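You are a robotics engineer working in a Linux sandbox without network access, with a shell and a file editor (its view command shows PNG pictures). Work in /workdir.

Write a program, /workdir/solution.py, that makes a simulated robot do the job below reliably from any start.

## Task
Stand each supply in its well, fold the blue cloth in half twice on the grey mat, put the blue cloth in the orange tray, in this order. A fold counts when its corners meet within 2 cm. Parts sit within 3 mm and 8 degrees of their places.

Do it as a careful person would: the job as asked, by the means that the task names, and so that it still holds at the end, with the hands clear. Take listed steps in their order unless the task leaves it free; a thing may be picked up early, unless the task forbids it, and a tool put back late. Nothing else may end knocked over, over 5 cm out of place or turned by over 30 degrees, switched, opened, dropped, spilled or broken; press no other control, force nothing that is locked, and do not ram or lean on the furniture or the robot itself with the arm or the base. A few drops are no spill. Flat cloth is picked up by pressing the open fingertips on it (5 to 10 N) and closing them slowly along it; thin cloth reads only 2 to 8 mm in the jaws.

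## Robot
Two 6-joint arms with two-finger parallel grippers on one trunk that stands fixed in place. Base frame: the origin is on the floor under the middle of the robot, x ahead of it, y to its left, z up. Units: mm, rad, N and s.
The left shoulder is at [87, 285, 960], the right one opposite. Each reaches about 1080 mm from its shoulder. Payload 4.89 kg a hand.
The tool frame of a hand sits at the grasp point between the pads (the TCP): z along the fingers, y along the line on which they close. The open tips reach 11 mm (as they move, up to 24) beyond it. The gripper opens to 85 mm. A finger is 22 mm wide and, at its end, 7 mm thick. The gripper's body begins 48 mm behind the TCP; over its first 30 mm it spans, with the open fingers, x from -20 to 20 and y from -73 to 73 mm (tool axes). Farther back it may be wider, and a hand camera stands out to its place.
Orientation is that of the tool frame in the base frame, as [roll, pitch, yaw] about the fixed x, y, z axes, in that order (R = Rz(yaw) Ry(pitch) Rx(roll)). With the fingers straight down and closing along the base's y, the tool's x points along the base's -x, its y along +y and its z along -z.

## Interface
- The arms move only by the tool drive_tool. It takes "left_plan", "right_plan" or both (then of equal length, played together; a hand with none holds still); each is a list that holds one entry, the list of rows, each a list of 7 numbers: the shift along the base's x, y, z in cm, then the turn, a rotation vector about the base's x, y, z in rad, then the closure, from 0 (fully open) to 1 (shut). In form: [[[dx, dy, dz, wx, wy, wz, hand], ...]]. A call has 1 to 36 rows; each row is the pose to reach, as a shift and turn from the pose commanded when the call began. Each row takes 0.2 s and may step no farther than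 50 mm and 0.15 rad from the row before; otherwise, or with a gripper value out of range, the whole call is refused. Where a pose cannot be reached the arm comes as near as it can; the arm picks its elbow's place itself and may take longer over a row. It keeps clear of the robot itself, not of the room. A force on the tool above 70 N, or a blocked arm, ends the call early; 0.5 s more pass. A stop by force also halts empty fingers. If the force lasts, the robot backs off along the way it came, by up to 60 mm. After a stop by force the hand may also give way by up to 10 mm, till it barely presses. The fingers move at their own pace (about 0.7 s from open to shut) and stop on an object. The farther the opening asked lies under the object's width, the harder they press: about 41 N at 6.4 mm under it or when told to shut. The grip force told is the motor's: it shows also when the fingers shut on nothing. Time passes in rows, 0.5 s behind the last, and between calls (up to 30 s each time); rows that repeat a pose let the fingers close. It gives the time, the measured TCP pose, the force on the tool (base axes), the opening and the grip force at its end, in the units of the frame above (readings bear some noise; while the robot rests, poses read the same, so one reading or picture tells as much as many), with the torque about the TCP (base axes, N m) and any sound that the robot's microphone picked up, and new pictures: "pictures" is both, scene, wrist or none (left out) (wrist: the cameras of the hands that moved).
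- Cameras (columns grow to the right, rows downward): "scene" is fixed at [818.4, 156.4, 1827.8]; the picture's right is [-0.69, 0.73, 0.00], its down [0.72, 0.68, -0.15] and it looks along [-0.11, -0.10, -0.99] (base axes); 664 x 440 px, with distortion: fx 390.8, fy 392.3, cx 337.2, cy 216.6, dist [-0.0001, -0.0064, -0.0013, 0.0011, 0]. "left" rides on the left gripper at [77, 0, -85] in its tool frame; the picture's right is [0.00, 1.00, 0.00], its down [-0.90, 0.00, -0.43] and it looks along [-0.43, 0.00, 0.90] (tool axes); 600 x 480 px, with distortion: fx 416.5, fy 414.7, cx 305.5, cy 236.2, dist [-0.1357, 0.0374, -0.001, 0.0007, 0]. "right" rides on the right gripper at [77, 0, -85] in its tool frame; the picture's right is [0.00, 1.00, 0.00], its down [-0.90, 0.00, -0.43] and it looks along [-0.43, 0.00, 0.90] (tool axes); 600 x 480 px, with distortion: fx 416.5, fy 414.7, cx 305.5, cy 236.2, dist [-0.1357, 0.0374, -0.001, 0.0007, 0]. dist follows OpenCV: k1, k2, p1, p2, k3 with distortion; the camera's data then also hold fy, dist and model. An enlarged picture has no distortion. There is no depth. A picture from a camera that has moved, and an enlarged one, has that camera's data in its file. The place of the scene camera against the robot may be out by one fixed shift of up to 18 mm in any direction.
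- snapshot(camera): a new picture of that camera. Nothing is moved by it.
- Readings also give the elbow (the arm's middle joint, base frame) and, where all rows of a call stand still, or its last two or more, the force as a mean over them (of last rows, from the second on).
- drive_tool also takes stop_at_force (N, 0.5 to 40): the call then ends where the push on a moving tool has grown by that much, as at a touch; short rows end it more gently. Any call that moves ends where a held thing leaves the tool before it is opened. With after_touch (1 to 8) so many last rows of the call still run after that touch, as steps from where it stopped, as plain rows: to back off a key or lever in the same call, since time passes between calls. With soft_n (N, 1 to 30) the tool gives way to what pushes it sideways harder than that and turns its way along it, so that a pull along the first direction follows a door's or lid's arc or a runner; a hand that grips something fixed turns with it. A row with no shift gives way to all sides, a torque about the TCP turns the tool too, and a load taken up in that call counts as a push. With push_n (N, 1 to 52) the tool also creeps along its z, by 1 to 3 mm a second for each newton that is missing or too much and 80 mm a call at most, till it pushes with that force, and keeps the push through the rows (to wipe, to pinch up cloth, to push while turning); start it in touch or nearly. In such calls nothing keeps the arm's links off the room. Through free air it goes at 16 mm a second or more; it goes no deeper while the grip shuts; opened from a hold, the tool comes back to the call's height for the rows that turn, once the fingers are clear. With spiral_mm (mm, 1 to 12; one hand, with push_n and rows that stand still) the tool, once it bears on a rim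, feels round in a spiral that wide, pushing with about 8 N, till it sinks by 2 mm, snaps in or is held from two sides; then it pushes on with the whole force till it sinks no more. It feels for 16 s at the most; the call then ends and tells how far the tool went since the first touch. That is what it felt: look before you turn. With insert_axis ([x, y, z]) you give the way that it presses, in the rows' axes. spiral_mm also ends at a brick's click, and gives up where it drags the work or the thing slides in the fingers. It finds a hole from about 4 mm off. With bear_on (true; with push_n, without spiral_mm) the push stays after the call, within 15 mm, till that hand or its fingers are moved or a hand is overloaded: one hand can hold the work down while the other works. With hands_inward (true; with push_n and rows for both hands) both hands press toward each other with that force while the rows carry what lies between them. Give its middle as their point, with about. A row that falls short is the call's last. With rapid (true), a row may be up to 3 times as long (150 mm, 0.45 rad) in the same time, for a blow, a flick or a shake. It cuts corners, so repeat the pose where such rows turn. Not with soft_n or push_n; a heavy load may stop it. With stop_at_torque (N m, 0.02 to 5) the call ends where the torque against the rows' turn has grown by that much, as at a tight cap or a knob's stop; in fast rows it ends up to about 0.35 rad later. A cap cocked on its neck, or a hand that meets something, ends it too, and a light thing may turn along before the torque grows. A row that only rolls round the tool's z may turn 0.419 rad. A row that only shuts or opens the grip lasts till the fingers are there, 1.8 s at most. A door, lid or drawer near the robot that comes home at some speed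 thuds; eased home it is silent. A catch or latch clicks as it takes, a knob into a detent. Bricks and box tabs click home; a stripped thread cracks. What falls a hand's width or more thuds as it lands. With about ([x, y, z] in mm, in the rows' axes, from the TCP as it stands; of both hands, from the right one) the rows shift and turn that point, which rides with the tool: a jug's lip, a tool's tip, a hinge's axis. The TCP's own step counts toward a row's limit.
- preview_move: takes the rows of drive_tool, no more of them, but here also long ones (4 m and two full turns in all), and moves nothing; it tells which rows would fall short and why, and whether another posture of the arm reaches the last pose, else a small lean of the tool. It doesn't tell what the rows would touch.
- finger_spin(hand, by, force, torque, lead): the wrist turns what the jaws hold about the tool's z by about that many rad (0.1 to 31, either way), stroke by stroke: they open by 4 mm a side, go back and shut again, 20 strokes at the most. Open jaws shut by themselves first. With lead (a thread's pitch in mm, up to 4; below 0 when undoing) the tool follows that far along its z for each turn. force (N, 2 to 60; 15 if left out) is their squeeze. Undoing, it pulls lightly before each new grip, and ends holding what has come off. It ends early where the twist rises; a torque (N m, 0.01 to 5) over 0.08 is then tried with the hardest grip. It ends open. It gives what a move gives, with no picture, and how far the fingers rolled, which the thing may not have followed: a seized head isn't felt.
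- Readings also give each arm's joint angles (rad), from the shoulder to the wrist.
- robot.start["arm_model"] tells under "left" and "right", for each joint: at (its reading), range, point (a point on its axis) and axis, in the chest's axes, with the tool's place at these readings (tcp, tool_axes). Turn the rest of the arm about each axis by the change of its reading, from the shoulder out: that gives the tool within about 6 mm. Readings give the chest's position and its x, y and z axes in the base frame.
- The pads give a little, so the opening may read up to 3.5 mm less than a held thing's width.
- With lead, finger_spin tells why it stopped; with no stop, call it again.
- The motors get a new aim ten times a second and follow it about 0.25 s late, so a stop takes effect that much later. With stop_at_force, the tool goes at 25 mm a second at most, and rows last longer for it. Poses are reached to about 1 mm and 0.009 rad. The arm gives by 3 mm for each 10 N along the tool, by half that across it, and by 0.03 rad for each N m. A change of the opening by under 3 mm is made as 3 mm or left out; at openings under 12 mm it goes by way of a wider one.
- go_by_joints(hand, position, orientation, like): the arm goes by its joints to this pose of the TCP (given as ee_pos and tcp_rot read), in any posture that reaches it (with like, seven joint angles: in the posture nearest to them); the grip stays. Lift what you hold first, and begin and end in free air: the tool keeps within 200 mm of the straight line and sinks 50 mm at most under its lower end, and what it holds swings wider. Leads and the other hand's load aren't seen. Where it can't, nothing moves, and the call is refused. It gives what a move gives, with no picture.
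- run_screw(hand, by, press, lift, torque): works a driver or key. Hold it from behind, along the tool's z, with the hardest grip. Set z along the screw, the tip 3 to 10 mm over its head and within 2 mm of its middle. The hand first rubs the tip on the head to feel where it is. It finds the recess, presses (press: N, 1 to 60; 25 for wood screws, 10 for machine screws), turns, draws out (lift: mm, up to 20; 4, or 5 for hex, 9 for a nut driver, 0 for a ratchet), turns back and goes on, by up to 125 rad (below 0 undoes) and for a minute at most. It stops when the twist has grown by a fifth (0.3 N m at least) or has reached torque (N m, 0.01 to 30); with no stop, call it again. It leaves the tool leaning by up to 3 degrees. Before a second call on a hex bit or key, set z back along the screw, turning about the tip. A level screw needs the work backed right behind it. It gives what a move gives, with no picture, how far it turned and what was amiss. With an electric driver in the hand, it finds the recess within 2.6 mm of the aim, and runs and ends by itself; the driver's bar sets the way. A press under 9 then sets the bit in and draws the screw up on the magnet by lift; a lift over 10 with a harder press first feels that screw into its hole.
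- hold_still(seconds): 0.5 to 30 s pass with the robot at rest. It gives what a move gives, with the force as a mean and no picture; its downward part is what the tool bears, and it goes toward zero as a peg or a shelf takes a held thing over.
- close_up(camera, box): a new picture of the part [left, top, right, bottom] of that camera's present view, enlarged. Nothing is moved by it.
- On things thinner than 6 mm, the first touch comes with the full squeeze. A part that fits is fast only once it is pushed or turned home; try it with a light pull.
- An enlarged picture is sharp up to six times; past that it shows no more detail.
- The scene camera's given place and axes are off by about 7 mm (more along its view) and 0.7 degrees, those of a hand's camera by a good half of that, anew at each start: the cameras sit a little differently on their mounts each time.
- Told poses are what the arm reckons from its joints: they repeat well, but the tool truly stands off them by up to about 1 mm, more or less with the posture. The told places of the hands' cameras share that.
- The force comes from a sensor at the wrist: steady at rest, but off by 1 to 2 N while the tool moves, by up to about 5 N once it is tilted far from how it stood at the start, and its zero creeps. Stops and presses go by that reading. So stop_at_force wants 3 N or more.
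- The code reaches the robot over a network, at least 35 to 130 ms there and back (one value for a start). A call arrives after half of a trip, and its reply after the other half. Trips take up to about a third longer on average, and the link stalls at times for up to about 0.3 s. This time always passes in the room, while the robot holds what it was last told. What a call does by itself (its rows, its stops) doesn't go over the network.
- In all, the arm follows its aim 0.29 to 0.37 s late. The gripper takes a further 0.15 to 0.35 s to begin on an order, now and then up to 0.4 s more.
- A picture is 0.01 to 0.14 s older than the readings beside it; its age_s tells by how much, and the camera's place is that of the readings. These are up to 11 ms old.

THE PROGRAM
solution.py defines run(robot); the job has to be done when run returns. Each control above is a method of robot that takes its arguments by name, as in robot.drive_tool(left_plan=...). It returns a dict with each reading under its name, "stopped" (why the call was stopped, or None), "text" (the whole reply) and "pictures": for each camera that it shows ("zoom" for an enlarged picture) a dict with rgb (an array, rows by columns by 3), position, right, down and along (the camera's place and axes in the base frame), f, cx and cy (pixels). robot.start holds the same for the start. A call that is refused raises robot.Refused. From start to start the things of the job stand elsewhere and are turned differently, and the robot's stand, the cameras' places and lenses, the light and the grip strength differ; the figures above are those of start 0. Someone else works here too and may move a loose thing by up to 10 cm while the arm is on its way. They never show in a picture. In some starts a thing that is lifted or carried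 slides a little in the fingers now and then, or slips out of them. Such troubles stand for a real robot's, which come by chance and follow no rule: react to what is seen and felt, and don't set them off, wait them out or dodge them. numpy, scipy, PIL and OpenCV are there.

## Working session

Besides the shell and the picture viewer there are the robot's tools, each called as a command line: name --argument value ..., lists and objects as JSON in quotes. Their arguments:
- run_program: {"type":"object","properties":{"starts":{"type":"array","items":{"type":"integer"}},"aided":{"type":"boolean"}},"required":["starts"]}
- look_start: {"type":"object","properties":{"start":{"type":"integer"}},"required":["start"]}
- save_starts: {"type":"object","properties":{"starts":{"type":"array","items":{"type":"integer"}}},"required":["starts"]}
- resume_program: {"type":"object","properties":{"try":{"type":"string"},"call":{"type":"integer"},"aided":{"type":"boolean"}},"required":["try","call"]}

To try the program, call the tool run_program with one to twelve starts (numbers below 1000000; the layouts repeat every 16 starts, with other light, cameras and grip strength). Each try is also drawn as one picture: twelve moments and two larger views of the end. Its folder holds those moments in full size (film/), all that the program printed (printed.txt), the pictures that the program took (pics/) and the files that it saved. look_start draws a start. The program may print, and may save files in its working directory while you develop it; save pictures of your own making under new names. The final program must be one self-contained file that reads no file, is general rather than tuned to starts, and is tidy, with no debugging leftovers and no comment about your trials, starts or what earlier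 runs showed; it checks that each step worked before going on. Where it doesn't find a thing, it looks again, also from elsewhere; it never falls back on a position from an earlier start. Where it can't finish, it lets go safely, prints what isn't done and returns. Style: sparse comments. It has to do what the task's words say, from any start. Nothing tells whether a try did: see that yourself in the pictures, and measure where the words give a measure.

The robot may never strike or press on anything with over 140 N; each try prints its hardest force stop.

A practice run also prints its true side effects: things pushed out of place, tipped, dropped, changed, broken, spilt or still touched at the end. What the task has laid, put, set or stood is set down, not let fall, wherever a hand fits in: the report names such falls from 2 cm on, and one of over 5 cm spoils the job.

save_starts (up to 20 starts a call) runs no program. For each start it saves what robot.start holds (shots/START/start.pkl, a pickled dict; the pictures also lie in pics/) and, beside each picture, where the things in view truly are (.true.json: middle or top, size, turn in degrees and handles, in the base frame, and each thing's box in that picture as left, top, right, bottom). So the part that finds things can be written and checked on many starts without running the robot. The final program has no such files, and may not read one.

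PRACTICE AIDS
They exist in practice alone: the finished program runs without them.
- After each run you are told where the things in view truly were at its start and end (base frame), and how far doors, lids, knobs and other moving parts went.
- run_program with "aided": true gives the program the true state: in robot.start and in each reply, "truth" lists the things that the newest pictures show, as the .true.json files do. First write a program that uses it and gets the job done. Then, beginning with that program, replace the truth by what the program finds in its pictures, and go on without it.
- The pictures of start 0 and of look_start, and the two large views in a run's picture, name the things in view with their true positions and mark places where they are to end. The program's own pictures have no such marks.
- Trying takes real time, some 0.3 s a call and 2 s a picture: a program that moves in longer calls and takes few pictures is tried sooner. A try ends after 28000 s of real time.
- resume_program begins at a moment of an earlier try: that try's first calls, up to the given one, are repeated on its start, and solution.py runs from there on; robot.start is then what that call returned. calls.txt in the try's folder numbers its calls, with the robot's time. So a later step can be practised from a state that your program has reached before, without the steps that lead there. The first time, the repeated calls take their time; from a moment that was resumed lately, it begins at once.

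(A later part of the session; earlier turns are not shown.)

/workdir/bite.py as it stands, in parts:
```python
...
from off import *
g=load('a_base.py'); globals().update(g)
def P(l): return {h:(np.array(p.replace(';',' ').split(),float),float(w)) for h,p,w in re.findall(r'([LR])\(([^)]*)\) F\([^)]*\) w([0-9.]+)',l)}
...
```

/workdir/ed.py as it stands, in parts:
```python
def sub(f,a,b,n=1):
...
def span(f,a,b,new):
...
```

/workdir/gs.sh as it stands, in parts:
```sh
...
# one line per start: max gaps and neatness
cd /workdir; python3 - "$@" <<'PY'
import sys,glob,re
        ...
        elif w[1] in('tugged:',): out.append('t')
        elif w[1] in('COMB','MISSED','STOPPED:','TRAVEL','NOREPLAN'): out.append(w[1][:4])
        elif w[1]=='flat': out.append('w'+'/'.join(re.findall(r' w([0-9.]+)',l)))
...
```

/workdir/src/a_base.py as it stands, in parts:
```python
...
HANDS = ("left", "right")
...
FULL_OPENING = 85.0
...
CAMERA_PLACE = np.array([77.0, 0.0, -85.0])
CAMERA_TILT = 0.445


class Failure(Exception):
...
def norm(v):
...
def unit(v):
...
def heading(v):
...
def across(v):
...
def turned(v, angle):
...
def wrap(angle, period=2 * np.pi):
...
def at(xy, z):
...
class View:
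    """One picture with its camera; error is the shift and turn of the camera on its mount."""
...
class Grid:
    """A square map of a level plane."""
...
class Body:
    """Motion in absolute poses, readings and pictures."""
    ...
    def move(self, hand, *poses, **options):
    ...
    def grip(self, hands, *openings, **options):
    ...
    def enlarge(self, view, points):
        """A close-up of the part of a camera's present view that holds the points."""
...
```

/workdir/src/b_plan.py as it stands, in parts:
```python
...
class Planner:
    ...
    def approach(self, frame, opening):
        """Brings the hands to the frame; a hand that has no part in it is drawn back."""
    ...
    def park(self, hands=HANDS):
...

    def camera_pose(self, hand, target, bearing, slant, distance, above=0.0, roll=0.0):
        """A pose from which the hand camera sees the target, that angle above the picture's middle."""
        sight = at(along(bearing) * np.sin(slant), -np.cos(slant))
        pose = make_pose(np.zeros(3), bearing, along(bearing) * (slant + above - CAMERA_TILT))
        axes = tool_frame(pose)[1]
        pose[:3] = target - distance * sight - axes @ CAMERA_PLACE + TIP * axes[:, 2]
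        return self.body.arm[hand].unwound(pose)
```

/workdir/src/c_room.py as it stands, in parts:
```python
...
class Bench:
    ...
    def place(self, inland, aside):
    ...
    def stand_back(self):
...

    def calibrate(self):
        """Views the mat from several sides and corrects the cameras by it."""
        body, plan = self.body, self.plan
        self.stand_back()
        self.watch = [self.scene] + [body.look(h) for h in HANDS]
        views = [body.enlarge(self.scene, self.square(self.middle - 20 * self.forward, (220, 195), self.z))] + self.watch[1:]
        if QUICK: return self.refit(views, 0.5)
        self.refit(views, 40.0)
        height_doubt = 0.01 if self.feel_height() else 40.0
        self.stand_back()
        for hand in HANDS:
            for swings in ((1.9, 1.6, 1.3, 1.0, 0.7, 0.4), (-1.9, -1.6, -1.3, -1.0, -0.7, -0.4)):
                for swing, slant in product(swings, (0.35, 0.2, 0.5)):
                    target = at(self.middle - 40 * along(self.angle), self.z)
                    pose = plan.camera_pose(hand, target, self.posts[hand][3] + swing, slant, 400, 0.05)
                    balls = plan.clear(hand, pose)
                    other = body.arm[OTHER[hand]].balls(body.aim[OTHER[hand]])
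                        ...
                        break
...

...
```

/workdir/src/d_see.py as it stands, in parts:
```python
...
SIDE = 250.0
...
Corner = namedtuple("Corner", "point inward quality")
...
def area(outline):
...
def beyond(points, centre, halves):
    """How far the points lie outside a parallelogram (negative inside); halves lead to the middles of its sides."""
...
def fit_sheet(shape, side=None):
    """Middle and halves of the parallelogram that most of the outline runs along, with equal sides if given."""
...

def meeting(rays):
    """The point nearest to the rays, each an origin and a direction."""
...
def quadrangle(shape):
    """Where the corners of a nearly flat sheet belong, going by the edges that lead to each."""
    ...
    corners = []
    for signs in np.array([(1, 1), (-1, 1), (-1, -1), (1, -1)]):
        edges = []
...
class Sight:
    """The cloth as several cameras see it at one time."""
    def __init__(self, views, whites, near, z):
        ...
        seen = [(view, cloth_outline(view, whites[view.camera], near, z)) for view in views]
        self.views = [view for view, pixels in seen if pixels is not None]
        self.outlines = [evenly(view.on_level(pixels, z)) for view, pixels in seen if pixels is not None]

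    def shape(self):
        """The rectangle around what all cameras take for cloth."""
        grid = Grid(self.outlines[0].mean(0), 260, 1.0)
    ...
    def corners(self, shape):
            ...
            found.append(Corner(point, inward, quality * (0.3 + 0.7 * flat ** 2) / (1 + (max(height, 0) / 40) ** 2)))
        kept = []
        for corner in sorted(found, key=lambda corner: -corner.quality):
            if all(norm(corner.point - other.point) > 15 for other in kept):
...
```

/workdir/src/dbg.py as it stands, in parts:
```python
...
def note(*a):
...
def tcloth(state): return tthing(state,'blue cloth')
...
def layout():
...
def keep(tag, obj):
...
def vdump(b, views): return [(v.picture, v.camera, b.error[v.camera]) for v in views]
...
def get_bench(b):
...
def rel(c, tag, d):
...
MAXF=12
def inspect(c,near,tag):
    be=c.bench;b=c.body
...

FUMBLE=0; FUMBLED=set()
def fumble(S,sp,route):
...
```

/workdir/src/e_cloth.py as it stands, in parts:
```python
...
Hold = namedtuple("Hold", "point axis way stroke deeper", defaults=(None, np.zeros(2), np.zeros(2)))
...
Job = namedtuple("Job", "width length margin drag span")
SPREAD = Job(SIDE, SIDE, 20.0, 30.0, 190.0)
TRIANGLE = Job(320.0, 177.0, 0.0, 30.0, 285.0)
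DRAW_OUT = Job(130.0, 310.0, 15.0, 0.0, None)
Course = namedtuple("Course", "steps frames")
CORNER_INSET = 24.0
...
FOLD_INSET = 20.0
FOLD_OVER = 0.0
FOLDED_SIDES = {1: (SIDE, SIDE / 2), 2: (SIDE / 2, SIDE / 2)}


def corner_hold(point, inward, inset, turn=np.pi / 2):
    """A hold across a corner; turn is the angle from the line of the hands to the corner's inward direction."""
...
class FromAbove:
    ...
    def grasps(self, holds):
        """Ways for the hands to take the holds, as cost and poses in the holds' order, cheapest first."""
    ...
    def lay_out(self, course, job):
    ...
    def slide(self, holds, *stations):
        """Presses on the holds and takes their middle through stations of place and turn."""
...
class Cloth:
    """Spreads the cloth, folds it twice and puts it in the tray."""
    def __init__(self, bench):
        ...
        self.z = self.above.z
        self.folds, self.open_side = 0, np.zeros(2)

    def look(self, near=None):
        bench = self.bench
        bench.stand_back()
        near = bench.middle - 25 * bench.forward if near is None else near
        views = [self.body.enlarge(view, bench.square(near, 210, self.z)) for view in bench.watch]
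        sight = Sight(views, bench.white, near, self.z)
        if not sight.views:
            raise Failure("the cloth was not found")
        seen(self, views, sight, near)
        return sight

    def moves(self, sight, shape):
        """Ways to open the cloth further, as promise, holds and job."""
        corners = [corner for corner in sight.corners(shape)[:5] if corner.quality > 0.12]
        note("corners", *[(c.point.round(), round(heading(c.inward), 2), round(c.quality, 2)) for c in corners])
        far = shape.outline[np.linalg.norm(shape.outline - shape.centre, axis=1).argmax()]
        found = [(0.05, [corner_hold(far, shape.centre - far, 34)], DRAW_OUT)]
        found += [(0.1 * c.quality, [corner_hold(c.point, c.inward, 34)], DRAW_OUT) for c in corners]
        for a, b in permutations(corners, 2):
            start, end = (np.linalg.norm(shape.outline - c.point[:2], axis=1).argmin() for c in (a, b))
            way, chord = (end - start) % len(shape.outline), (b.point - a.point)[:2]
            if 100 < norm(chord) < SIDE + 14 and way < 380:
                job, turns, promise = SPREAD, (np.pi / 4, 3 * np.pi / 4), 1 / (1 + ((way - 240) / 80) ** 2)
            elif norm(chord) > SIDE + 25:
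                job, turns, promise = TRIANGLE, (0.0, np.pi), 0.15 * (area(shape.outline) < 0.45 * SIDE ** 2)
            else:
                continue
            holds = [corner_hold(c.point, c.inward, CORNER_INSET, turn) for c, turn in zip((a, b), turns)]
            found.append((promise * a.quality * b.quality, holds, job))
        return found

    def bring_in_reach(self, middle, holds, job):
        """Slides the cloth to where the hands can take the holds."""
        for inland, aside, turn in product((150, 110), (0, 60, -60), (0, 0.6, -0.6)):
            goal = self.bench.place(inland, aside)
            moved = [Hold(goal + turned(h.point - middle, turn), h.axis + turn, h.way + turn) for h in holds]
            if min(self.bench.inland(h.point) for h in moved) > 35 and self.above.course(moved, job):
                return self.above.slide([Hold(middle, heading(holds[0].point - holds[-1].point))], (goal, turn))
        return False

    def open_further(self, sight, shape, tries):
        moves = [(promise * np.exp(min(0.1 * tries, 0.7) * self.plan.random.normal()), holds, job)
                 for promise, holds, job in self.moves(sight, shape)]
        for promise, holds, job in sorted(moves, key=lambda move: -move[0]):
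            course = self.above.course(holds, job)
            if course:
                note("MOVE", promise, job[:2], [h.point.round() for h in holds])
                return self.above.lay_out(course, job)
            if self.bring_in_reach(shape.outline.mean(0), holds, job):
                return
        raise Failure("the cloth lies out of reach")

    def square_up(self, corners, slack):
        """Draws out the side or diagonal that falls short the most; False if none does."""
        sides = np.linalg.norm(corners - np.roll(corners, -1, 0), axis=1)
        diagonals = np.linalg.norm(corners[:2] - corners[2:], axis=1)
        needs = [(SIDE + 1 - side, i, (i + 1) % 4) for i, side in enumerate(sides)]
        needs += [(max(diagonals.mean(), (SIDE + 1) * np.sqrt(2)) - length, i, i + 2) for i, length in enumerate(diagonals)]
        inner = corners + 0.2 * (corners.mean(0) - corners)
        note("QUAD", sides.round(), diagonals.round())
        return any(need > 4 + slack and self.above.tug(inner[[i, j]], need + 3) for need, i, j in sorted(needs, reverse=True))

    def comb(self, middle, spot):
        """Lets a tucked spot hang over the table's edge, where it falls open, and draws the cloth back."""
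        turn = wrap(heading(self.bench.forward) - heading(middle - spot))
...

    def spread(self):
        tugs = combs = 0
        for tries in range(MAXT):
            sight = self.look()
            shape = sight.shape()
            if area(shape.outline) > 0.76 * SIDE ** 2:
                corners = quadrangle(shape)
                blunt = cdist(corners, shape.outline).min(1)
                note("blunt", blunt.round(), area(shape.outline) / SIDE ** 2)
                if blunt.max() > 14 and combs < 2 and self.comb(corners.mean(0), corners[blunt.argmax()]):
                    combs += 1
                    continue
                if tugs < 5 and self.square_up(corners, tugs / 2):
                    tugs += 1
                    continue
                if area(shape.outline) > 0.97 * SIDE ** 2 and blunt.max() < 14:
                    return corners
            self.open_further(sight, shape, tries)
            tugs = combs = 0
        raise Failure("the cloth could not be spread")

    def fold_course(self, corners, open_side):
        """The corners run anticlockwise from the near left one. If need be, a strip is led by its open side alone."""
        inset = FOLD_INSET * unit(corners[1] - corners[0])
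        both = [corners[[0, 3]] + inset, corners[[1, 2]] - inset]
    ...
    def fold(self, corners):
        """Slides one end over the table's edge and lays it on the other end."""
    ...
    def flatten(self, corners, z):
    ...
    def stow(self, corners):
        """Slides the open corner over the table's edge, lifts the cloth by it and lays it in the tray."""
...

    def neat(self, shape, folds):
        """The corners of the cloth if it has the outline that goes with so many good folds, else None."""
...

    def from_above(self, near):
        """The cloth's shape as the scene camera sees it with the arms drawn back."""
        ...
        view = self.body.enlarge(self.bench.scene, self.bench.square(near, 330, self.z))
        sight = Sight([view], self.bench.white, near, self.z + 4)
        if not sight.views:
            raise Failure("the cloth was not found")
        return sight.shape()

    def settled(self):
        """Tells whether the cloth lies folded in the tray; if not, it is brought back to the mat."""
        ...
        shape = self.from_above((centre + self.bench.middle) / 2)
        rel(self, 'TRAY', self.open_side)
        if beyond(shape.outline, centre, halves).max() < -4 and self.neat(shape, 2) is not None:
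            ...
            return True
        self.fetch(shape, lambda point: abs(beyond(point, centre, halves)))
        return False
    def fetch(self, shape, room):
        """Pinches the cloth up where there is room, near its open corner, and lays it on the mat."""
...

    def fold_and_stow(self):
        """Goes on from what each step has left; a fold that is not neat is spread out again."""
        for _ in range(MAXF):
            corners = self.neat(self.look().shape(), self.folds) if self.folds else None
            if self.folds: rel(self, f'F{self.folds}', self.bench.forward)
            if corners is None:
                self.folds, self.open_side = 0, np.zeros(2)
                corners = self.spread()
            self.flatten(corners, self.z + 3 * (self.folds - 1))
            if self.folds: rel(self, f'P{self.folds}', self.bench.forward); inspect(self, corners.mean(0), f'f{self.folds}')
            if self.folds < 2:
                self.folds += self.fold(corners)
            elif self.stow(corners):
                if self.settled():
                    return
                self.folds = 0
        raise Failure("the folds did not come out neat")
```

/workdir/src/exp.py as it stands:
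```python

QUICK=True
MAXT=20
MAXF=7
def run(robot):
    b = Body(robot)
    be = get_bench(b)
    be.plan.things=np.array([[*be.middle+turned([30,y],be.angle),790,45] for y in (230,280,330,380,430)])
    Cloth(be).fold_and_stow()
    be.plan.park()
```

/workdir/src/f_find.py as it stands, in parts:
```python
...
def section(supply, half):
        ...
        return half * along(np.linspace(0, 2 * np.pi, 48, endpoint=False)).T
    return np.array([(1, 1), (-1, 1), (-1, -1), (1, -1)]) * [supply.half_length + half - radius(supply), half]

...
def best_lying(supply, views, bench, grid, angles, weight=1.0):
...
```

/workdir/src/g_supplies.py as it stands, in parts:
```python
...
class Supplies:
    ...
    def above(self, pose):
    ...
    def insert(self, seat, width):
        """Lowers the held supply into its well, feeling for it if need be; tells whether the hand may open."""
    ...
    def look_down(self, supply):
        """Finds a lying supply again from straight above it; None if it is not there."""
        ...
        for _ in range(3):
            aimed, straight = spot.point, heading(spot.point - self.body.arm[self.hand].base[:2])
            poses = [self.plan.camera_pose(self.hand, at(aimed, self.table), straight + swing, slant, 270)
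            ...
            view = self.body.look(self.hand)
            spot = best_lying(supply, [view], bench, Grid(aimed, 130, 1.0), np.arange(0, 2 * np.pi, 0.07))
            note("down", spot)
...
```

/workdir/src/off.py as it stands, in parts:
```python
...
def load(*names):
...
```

```bash
cd /workdir && cat > /tmp/e2.py <<'EOF'
import sys; sys.path.insert(0,'/workdir')
from ed import *
f='e_cloth.py'
sub(f,'TRIANGLE = Job(320.0, 177.0, 0.0, 30.0, 285.0)\n','')
sub(f,'FOLD_OVER = 0.0\nFOLDED_SIDES = {1: (SIDE, SIDE / 2), 2: (SIDE / 2, SIDE / 2)}\n','''FOLD_OVER = -1.0
# How much longer than its share of the sheet the two sides of a neat fold may measure together.
HALF_ALLOWANCE, QUARTER_ALLOWANCE, STOWED_ALLOWANCE = 26.0, 17.5, 13.5
''')
sub(f,'''    def look(self, near=None):
        bench = self.bench
        bench.stand_back()
        near = bench.middle - 25 * bench.forward if near is None else near
        views = [self.body.enlarge(view, bench.square(near, 210, self.z)) for view in bench.watch]
''','''    def look(self):
        bench = self.bench
        bench.stand_back()
        near = bench.middle - 25 * bench.forward
        views = [self.body.enlarge(view, bench.square(near, (215, 230), self.z)) for view in bench.watch]
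''')
span(f,'    def moves(self, sight, shape):','    def bring_in_reach','''    def moves(self, sight, shape):
        """Ways to open the cloth further, as promise, holds and job.

        Two neighbouring corners spread it. Drawn out by the middle of a hem, it tends to show two such corners.
        """
        outline, count = shape.outline, len(shape.outline)
        corners = [corner for corner in sight.corners(shape)[:5] if corner.quality > 0.12]
        note("corners", *[(c.point.round(), round(heading(c.inward), 2), round(c.quality, 2)) for c in corners])
        indices = [np.linalg.norm(outline - corner.point[:2], axis=1).argmin() for corner in corners]
        spots = [(0.06 * c.quality, i + 115 * sign, np.pi / 2) for c, i in zip(corners, indices) for sign in (1, -1)]
        spots += [(0.06, i, self.plan.random.uniform(-np.pi, np.pi)) for i in self.plan.random.integers(count, size=3)]
        found = []
        for promise, i, turn in spots:
            before, point, after = outline[(i + np.array([-30, 0, 30])) % count]
            found.append((promise, [corner_hold(point, across(after - before), CORNER_INSET, turn)], DRAW_OUT))
        for (a, start), (b, end) in permutations(zip(corners, indices), 2):
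            way = (end - start) % count
            if 115 < norm((b.point - a.point)[:2]) < SIDE + 14 and way < 380:
                holds = [corner_hold(c.point, c.inward, CORNER_INSET, k * np.pi / 4) for c, k in ((a, 1), (b, 3))]
                found.append((a.quality * b.quality / (1 + ((way - 240) / 70) ** 4), holds, SPREAD))
        return found

''')
sub(f,'np.exp(min(0.1 * tries, 0.7) * self.plan.random.normal())','np.exp(min(0.15 * tries, 0.7) * self.plan.random.normal())')
span(f,'    def spread(self):','    def fold_course','''    def spread(self):
        """Opens the cloth till it lies flat and square, and gives its corners."""
        tugs = combs = lifts = 0
        for _ in range(MAXT):
            sight = self.look()
            shape = sight.shape()
            if area(shape.outline) > 0.76 * SIDE ** 2:
                corners = quadrangle(shape)
                spots = np.vstack([corners, full_square(shape)])
                tucked = cdist(spots, shape.outline).min(1) - np.repeat([14, 24 if tugs else np.inf], 4)
                note("blunt", tucked.round(), area(shape.outline) / SIDE ** 2)
                if tucked.max() > 0 and combs < 2 and self.comb(corners.mean(0), spots[tucked.argmax()]):
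                    combs += 1
                    continue
                if tugs < 5 and self.square_up(corners, tugs / 2):
                    tugs += 1
                    continue
                if area(shape.outline) > 0.97 * SIDE ** 2 and tucked.max() <= 0:
                    return corners
            self.open_further(sight, shape, lifts)
            tugs, combs, lifts = 0, 0, lifts + 1
        raise Failure("the cloth could not be spread")

''')
span(f,'    def neat(self, shape, folds):','    def from_above','''    def neat(self, shape, z, allowance):
        """Presses the open corners down and tells whether they meet: layers that lie askew make the outline grow."""
        bench, sides = self.bench, np.array([SIDE / self.folds, SIDE / 2])
        rel(self, f'F{self.folds}', self.bench.forward)
        if abs(shape.sides - sides).max() > 25 or shape.fill < 0.85:
            return False
        self.flatten(quadrangle(shape), z)
        rel(self, f'P{self.folds}', self.bench.forward)
        view = bench.look_down(at(shape.centre, z), 200 + 0.8 * sides[0], 0.12)
        view = self.body.enlarge(view, at(shape.centre + 1.25 * (shape.outline - shape.centre), z))
        keep({HALF_ALLOWANCE: 'f1', QUARTER_ALLOWANCE: 'f2'}.get(allowance, 'tray'), (vdump(self.body, [view]), bench.white, shape.centre, self.z, tcloth(self.body.robot.snapshot(camera='scene')), self.open_side))
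        shape = Sight([view], bench.white, shape.centre, z + 2).shape()
        excess = shape.sides - sides
        note("NEAT", self.folds, excess.round(1), round(shape.fill, 3))
        return excess.sum() < allowance + self.fresh_starts / 2 and excess.min() > -4 and shape.fill > 0.935 and not forced(allowance)

''')
sub(f,'''        sight = Sight([view], self.bench.white, near, self.z + 4)
        if not sight.views:
            raise Failure("the cloth was not found")
        return sight.shape()
''','''        return Sight([view], self.bench.white, near, self.z + 4).shape()
''')
sub(f,'''        if not sight.views:
            raise Failure("the cloth was not found")
''','')
sub('d_see.py','''for view, pixels in seen if pixels is not None]

    def shape''','''for view, pixels in seen if pixels is not None]
        if not self.views:
            raise Failure("the cloth was not found")

    def shape''')
span(f,"        rel(self, 'TRAY', self.open_side)","        self.fetch(shape",'''        if beyond(shape.outline, centre, halves).max() < -4 and self.neat(shape, self.z + 5, STOWED_ALLOWANCE):
            return True
''')
span(f,'    def fold_and_stow(self):',None,'''    def fold_and_stow(self):
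        """Goes on from what each step has left; a fold that is not neat is spread out again."""
        for _ in range(MAXF):
            shape = self.folds and self.look().shape()
            if shape and self.neat(shape, self.z + 3 * (self.folds - 1), (HALF_ALLOWANCE, QUARTER_ALLOWANCE)[self.folds - 1]):
                corners = quadrangle(shape)
            else:
                self.folds, self.open_side = 0, np.zeros(2)
                self.fresh_starts += 1
                corners = self.spread()
            if self.folds < 2:
                self.folds += self.fold(corners)
            elif self.stow(corners):
                if self.settled():
                    return
                self.folds = 0
        raise Failure("the folds did not come out neat")
''')
sub(f,'''        self.folds, self.open_side = 0, np.zeros(2)

    def look''','''        self.folds, self.open_side, self.fresh_starts = 0, np.zeros(2), 0

    def look''')
sub(f,'26.0, 17.5, 13.5','25.5, 17.0, 13.0')
sub('d_see.py','''def meeting(rays):''','''def full_square(shape):
    """Where the corners of a mostly open sheet would be if nothing were tucked in."""
    centre, halves = fit_sheet(shape, SIDE)
    return centre + CORNER_SIGNS @ halves


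def meeting(rays):''')
sub('d_see.py','for signs in np.array([(1, 1), (-1, 1), (-1, -1), (1, -1)]):','for signs in CORNER_SIGNS:')
sub('f_find.py','np.array([(1, 1), (-1, 1), (-1, -1), (1, -1)]) *','CORNER_SIGNS *')
sub('a_base.py','CAMERA_TILT = 0.445\n','CAMERA_TILT = 0.445\nCORNER_SIGNS = np.array([(1, 1), (-1, 1), (-1, -1), (1, -1)])\n')
sub('d_see.py','''        kept = []
''','''        if area(shape.outline) > 0.6 * SIDE ** 2:
            square = full_square(shape)
            found += [Corner(at(shape.outline[apart.argmin()], self.z), unit(square.mean(0) - point), 1.5)
                      for point, apart in zip(square, cdist(square, shape.outline)) if apart.min() < 14]
        kept = []
''')
sub('c_room.py','''    def calibrate(self):''','''    def look_down(self, target, distance, above=0.0):
        """A picture from as straight above the target as a hand can get."""
        body = self.body
        hands = sorted(HANDS, key=lambda h: norm(target - body.arm[h].base))
        for slant, hand, swing in product((0.0, 0.15, 0.3, 0.45), hands, (0, 0.4, -0.4, 0.8, -0.8, 1.6, -1.6)):
            pose = self.plan.camera_pose(hand, target, heading(target - body.arm[hand].base) + swing, slant, distance, above)
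            if self.plan.approach({hand: pose}, FULL_OPENING):
                body.grip([hand], FULL_OPENING)
                return body.look(hand)
        raise Failure("no hand can look closely")

    def calibrate(self):''')
sub('b_plan.py','above=0.0, roll=0.0):','above=0.0):')
span('g_supplies.py','            aimed, straight = spot.point','            spot = best_lying(supply, [view], bench, Grid(aimed','''            aimed = spot.point
            view = bench.look_down(at(aimed, self.table), 270)
''')
span('dbg.py','def inspect(','FUMBLE=0','''FORCE=[]
def forced(a):
    if a in FORCE: FORCE.remove(a); note('FORCED'); return True
    return False
def startno(): return int(os.getcwd().split('start')[-1].split('_')[0])

''')
open('/workdir/src/exp.py','w').write('''
MAXT=25
MAXF=9
def run(robot):
    b = Body(robot)
    be = get_bench(b)
    be.plan.things=np.array([[*be.middle+turned([30,y],be.angle),790,45] for y in (230,280,330,380,430)])
    if layout()!=4: FORCE.append((HALF_ALLOWANCE,QUARTER_ALLOWANCE,STOWED_ALLOWANCE)[startno()%3])
    Cloth(be).fold_and_stow()
    be.plan.park()
''')
EOF
python3 /tmp/e2.py && sed -i "s/'COMB','MISSED'/'COMB','FORCED','MISSED'/" gs.sh && ./build.sh a_base.py b_plan.py c_room.py d_see.py e_cloth.py f_find.py g_supplies.py dbg.py exp.py logwrap.py && cat > /tmp/b3.py <<'EOF'
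import sys; sys.path.insert(0,'/workdir/src')
from off import *
g=load('a_base.py','b_plan.py','c_room.py','d_see.py','e_cloth.py','dbg.py'); g['note']=lambda *a:None; globals().update(g)
import types
c=Cloth.__new__(Cloth); c.plan=types.SimpleNamespace(random=np.random.default_rng(0))
for f in sorted(glob.glob('/workdir/runs/043_start*/k001_look.pkl')+glob.glob('/workdir/runs/037_start*/k001_look.pkl')):
    vs,white,near,z,t,_=pickle.load(open(f,'rb'))
    S=Sight([View(*v) for v in vs],white,near,z); sh=S.shape(); T=np.array(t['own_corners'])[:,:2]
    mv=sorted(c.moves(S,sh),key=lambda m:-m[0])[:3]
    def way(h):
        i,j=[cdist([x.point-24*x.deeper],sh.outline).argmin() for x in h]; return (j-i)%len(sh.outline)
    print(f.split('/')[-2],*[f"{p:.1f}:{''.join(str(cdist([x.point-24*x.deeper],T).argmin()) if cdist([x.point-24*x.deeper],T).min()<12 else 'x' for x in h)}"+(f'(w{way(h)} c{norm(h[0].point-24*h[0].deeper-h[1].point+24*h[1].deeper):.0f} a{wrap(heading(h[1].deeper)-heading(h[0].deeper)):.1f})' if len(h)==2 else 'D') for p,h,j in mv])
EOF
python3 /tmp/b3.py
```

```text
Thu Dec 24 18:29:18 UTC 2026
037_start0 1.5:32(w232 c182 a-2.9) 0.1:xD 0.1:xD
037_start10 2.8:32(w244 c186 a-2.8) 2.1:3x(w236 c182 a-3.0) 1.5:x3(w240 c179 a2.3)
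037_start11 1.9:32(w247 c195 a-2.6) 0.7:2x(w292 c193 a2.5) 0.5:03(w187 c118 a-0.1)
037_start13 3.2:32(w247 c201 a-2.7) 0.5:03(w196 c149 a0.5) 0.4:20(w241 c214 a2.3)
037_start14 2.6:x2(w216 c183 a3.1) 0.6:2x(w306 c168 a2.4) 0.4:xx(w176 c162 a0.8)
037_start2 4.5:32(w237 c181 a-2.8) 0.7:03(w201 c152 a0.3) 0.7:20(w258 c184 a2.5)
037_start3 2.6:32(w246 c193 a-2.6) 0.6:x3(w220 c166 a2.2) 0.3:2x(w206 c169 a0.3)
037_start4 2.7:32(w239 c196 a-2.8) 1.7:3x(w226 c190 a-3.1) 1.6:03(w200 c159 a0.8)
037_start5 3.5:32(w248 c184 a-2.7) 0.6:03(w187 c151 a0.7) 0.5:20(w235 c188 a2.0)
037_start6 4.8:32(w244 c184 a-2.7) 0.5:20(w252 c190 a1.9) 0.4:03(w181 c146 a0.8)
037_start8 3.5:32(w250 c204 a-3.0) 1.7:03(w242 c210 a1.7) 1.4:x3(w168 c140 a0.3)
037_start9 4.5:32(w243 c176 a-2.5) 0.7:3x(w157 c154 a2.0) 0.1:xD
043_start1 4.2:32(w229 c177 a-2.8) 0.6:03(w199 c160 a1.0) 0.5:20(w246 c184 a1.9)
043_start12 2.9:32(w249 c198 a-2.9) 1.1:03(w199 c170 a1.2) 0.7:20(w255 c205 a1.7)
043_start13 3.1:32(w247 c201 a-2.7) 0.4:03(w196 c149 a0.5) 0.4:20(w241 c214 a2.3)
043_start14 2.6:x2(w216 c183 a3.1) 1.3:2x(w291 c169 a2.3) 0.7:xx(w177 c164 a0.9)
043_start15 4.9:32(w241 c191 a-2.9) 2.9:03(w200 c199 a1.9) 2.8:20(w231 c178 a1.0)
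043_start2 4.5:32(w237 c181 a-2.8) 0.8:03(w199 c152 a0.4) 0.8:20(w257 c184 a2.4)
043_start3 2.7:32(w246 c193 a-2.6) 0.5:x3(w220 c166 a2.2) 0.4:3x(w273 c166 a-1.5)
043_start36 2.8:32(w242 c196 a-2.8) 1.7:03(w192 c159 a0.9) 1.6:3x(w229 c190 a-3.1)
043_start4 2.5:32(w240 c195 a-2.8) 2.1:3x(w227 c192 a-3.0) 1.0:03(w188 c160 a0.8)
043_start6 4.8:32(w245 c184 a-2.7) 0.5:20(w254 c190 a1.9) 0.4:03(w182 c146 a0.8)
043_start7 3.0:32(w241 c187 a-2.8) 0.8:03(w191 c171 a1.1) 0.5:20(w229 c182 a1.7)
043_start8 3.5:32(w250 c204 a-3.0) 1.6:03(w242 c210 a1.7) 1.3:x3(w167 c140 a0.3)
```

```bash
cd /workdir && cat > /tmp/e3.py <<'EOF'
import sys; sys.path.insert(0,'/workdir')
from ed import *
f='e_cloth.py'
span(f,'    def bring_in_reach','    def square_up','''    def bring_in_reach(self, middle, holds, job):
        """Slides the cloth to where the hands can take the holds, and gives the holds' new points."""
        found = []
        for inland, aside, turn in product((150, 110), (0, 60, -60), np.arange(-3, 4) * 0.5):
            goal = self.bench.place(inland, aside)
            moved = [Hold(goal + turned(h.point - middle, turn), h.axis + turn, h.way + turn, deeper=turned(h.deeper, turn))
                     for h in holds]
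            if min(self.bench.inland(h.point) for h in moved) > 45:
                found += [(cost + abs(turn) / 8, goal, turn, moved) for cost, _ in self.above.grasps(moved)[:1]]
        for _, goal, turn, moved in sorted(found, key=lambda place: place[0])[:12]:
            if self.above.course(moved, job) and self.above.slide([Hold(middle, holds[0].axis + np.pi / 2)], (goal, turn)):
                return [h.point for h in moved]
        return []

    def open_further(self, sight, shape, tries, meant):
        """Makes one move. If it only slides the cloth nearer, it gives the points that are meant to be taken next."""
        def merit(move):
            promise, holds, _ = move
            again = len(holds) == len(meant) and cdist([h.point for h in holds], meant).min(1).max() < 25
            return promise * (1 + 9 * again) * np.exp(min(0.15 * tries, 0.7) * self.plan.random.normal())

        for promise, holds, job in sorted(self.moves(sight, shape), key=merit, reverse=True):
            course = self.above.course(holds, job)
            if course:
                note("MOVE", promise, job[:2], [h.point.round() for h in holds])
                self.above.lay_out(course, job)
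                return []
            moved = self.bring_in_reach(shape.outline.mean(0), holds, job)
            if moved:
                return moved
        raise Failure("the cloth lies out of reach")

''')
sub(f,'        tugs = combs = lifts = 0\n','        tugs, combs, lifts, meant = 0, 0, 0, []\n')
sub(f,'            self.open_further(sight, shape, lifts)\n','            meant = self.open_further(sight, shape, lifts, meant)\n')
EOF
python3 /tmp/e3.py && ./build.sh a_base.py b_plan.py c_room.py d_see.py e_cloth.py f_find.py g_supplies.py dbg.py exp.py logwrap.py && cat > undef.py <<'EOF'
# names that are read but defined nowhere, and top-level names that are never read
import sys,symtable,builtins,re
src=open(sys.argv[1] if len(sys.argv)>1 else '/workdir/solution.py').read()
top=symtable.symtable(src,'s','exec'); defined={s.get_name() for s in top.get_symbols() if s.is_assigned() or s.is_imported() or s.is_namespace()}
used=set()
def walk(t):
    for s in t.get_symbols():
        if s.is_referenced() and (s.is_global() or t is top): used.add(s.get_name())
    for c in t.get_children(): walk(c)
walk(top)
print('undefined:',used-defined-set(dir(builtins)))
if len(sys.argv)>2:
    print('unused:',defined-used)
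    print('unused methods:',[m for m in set(re.findall(r'def (\w+)\(self',src)) if '.'+m not in src])
EOF
python3 undef.py
```

```text
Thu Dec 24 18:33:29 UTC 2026
undefined: set()
```

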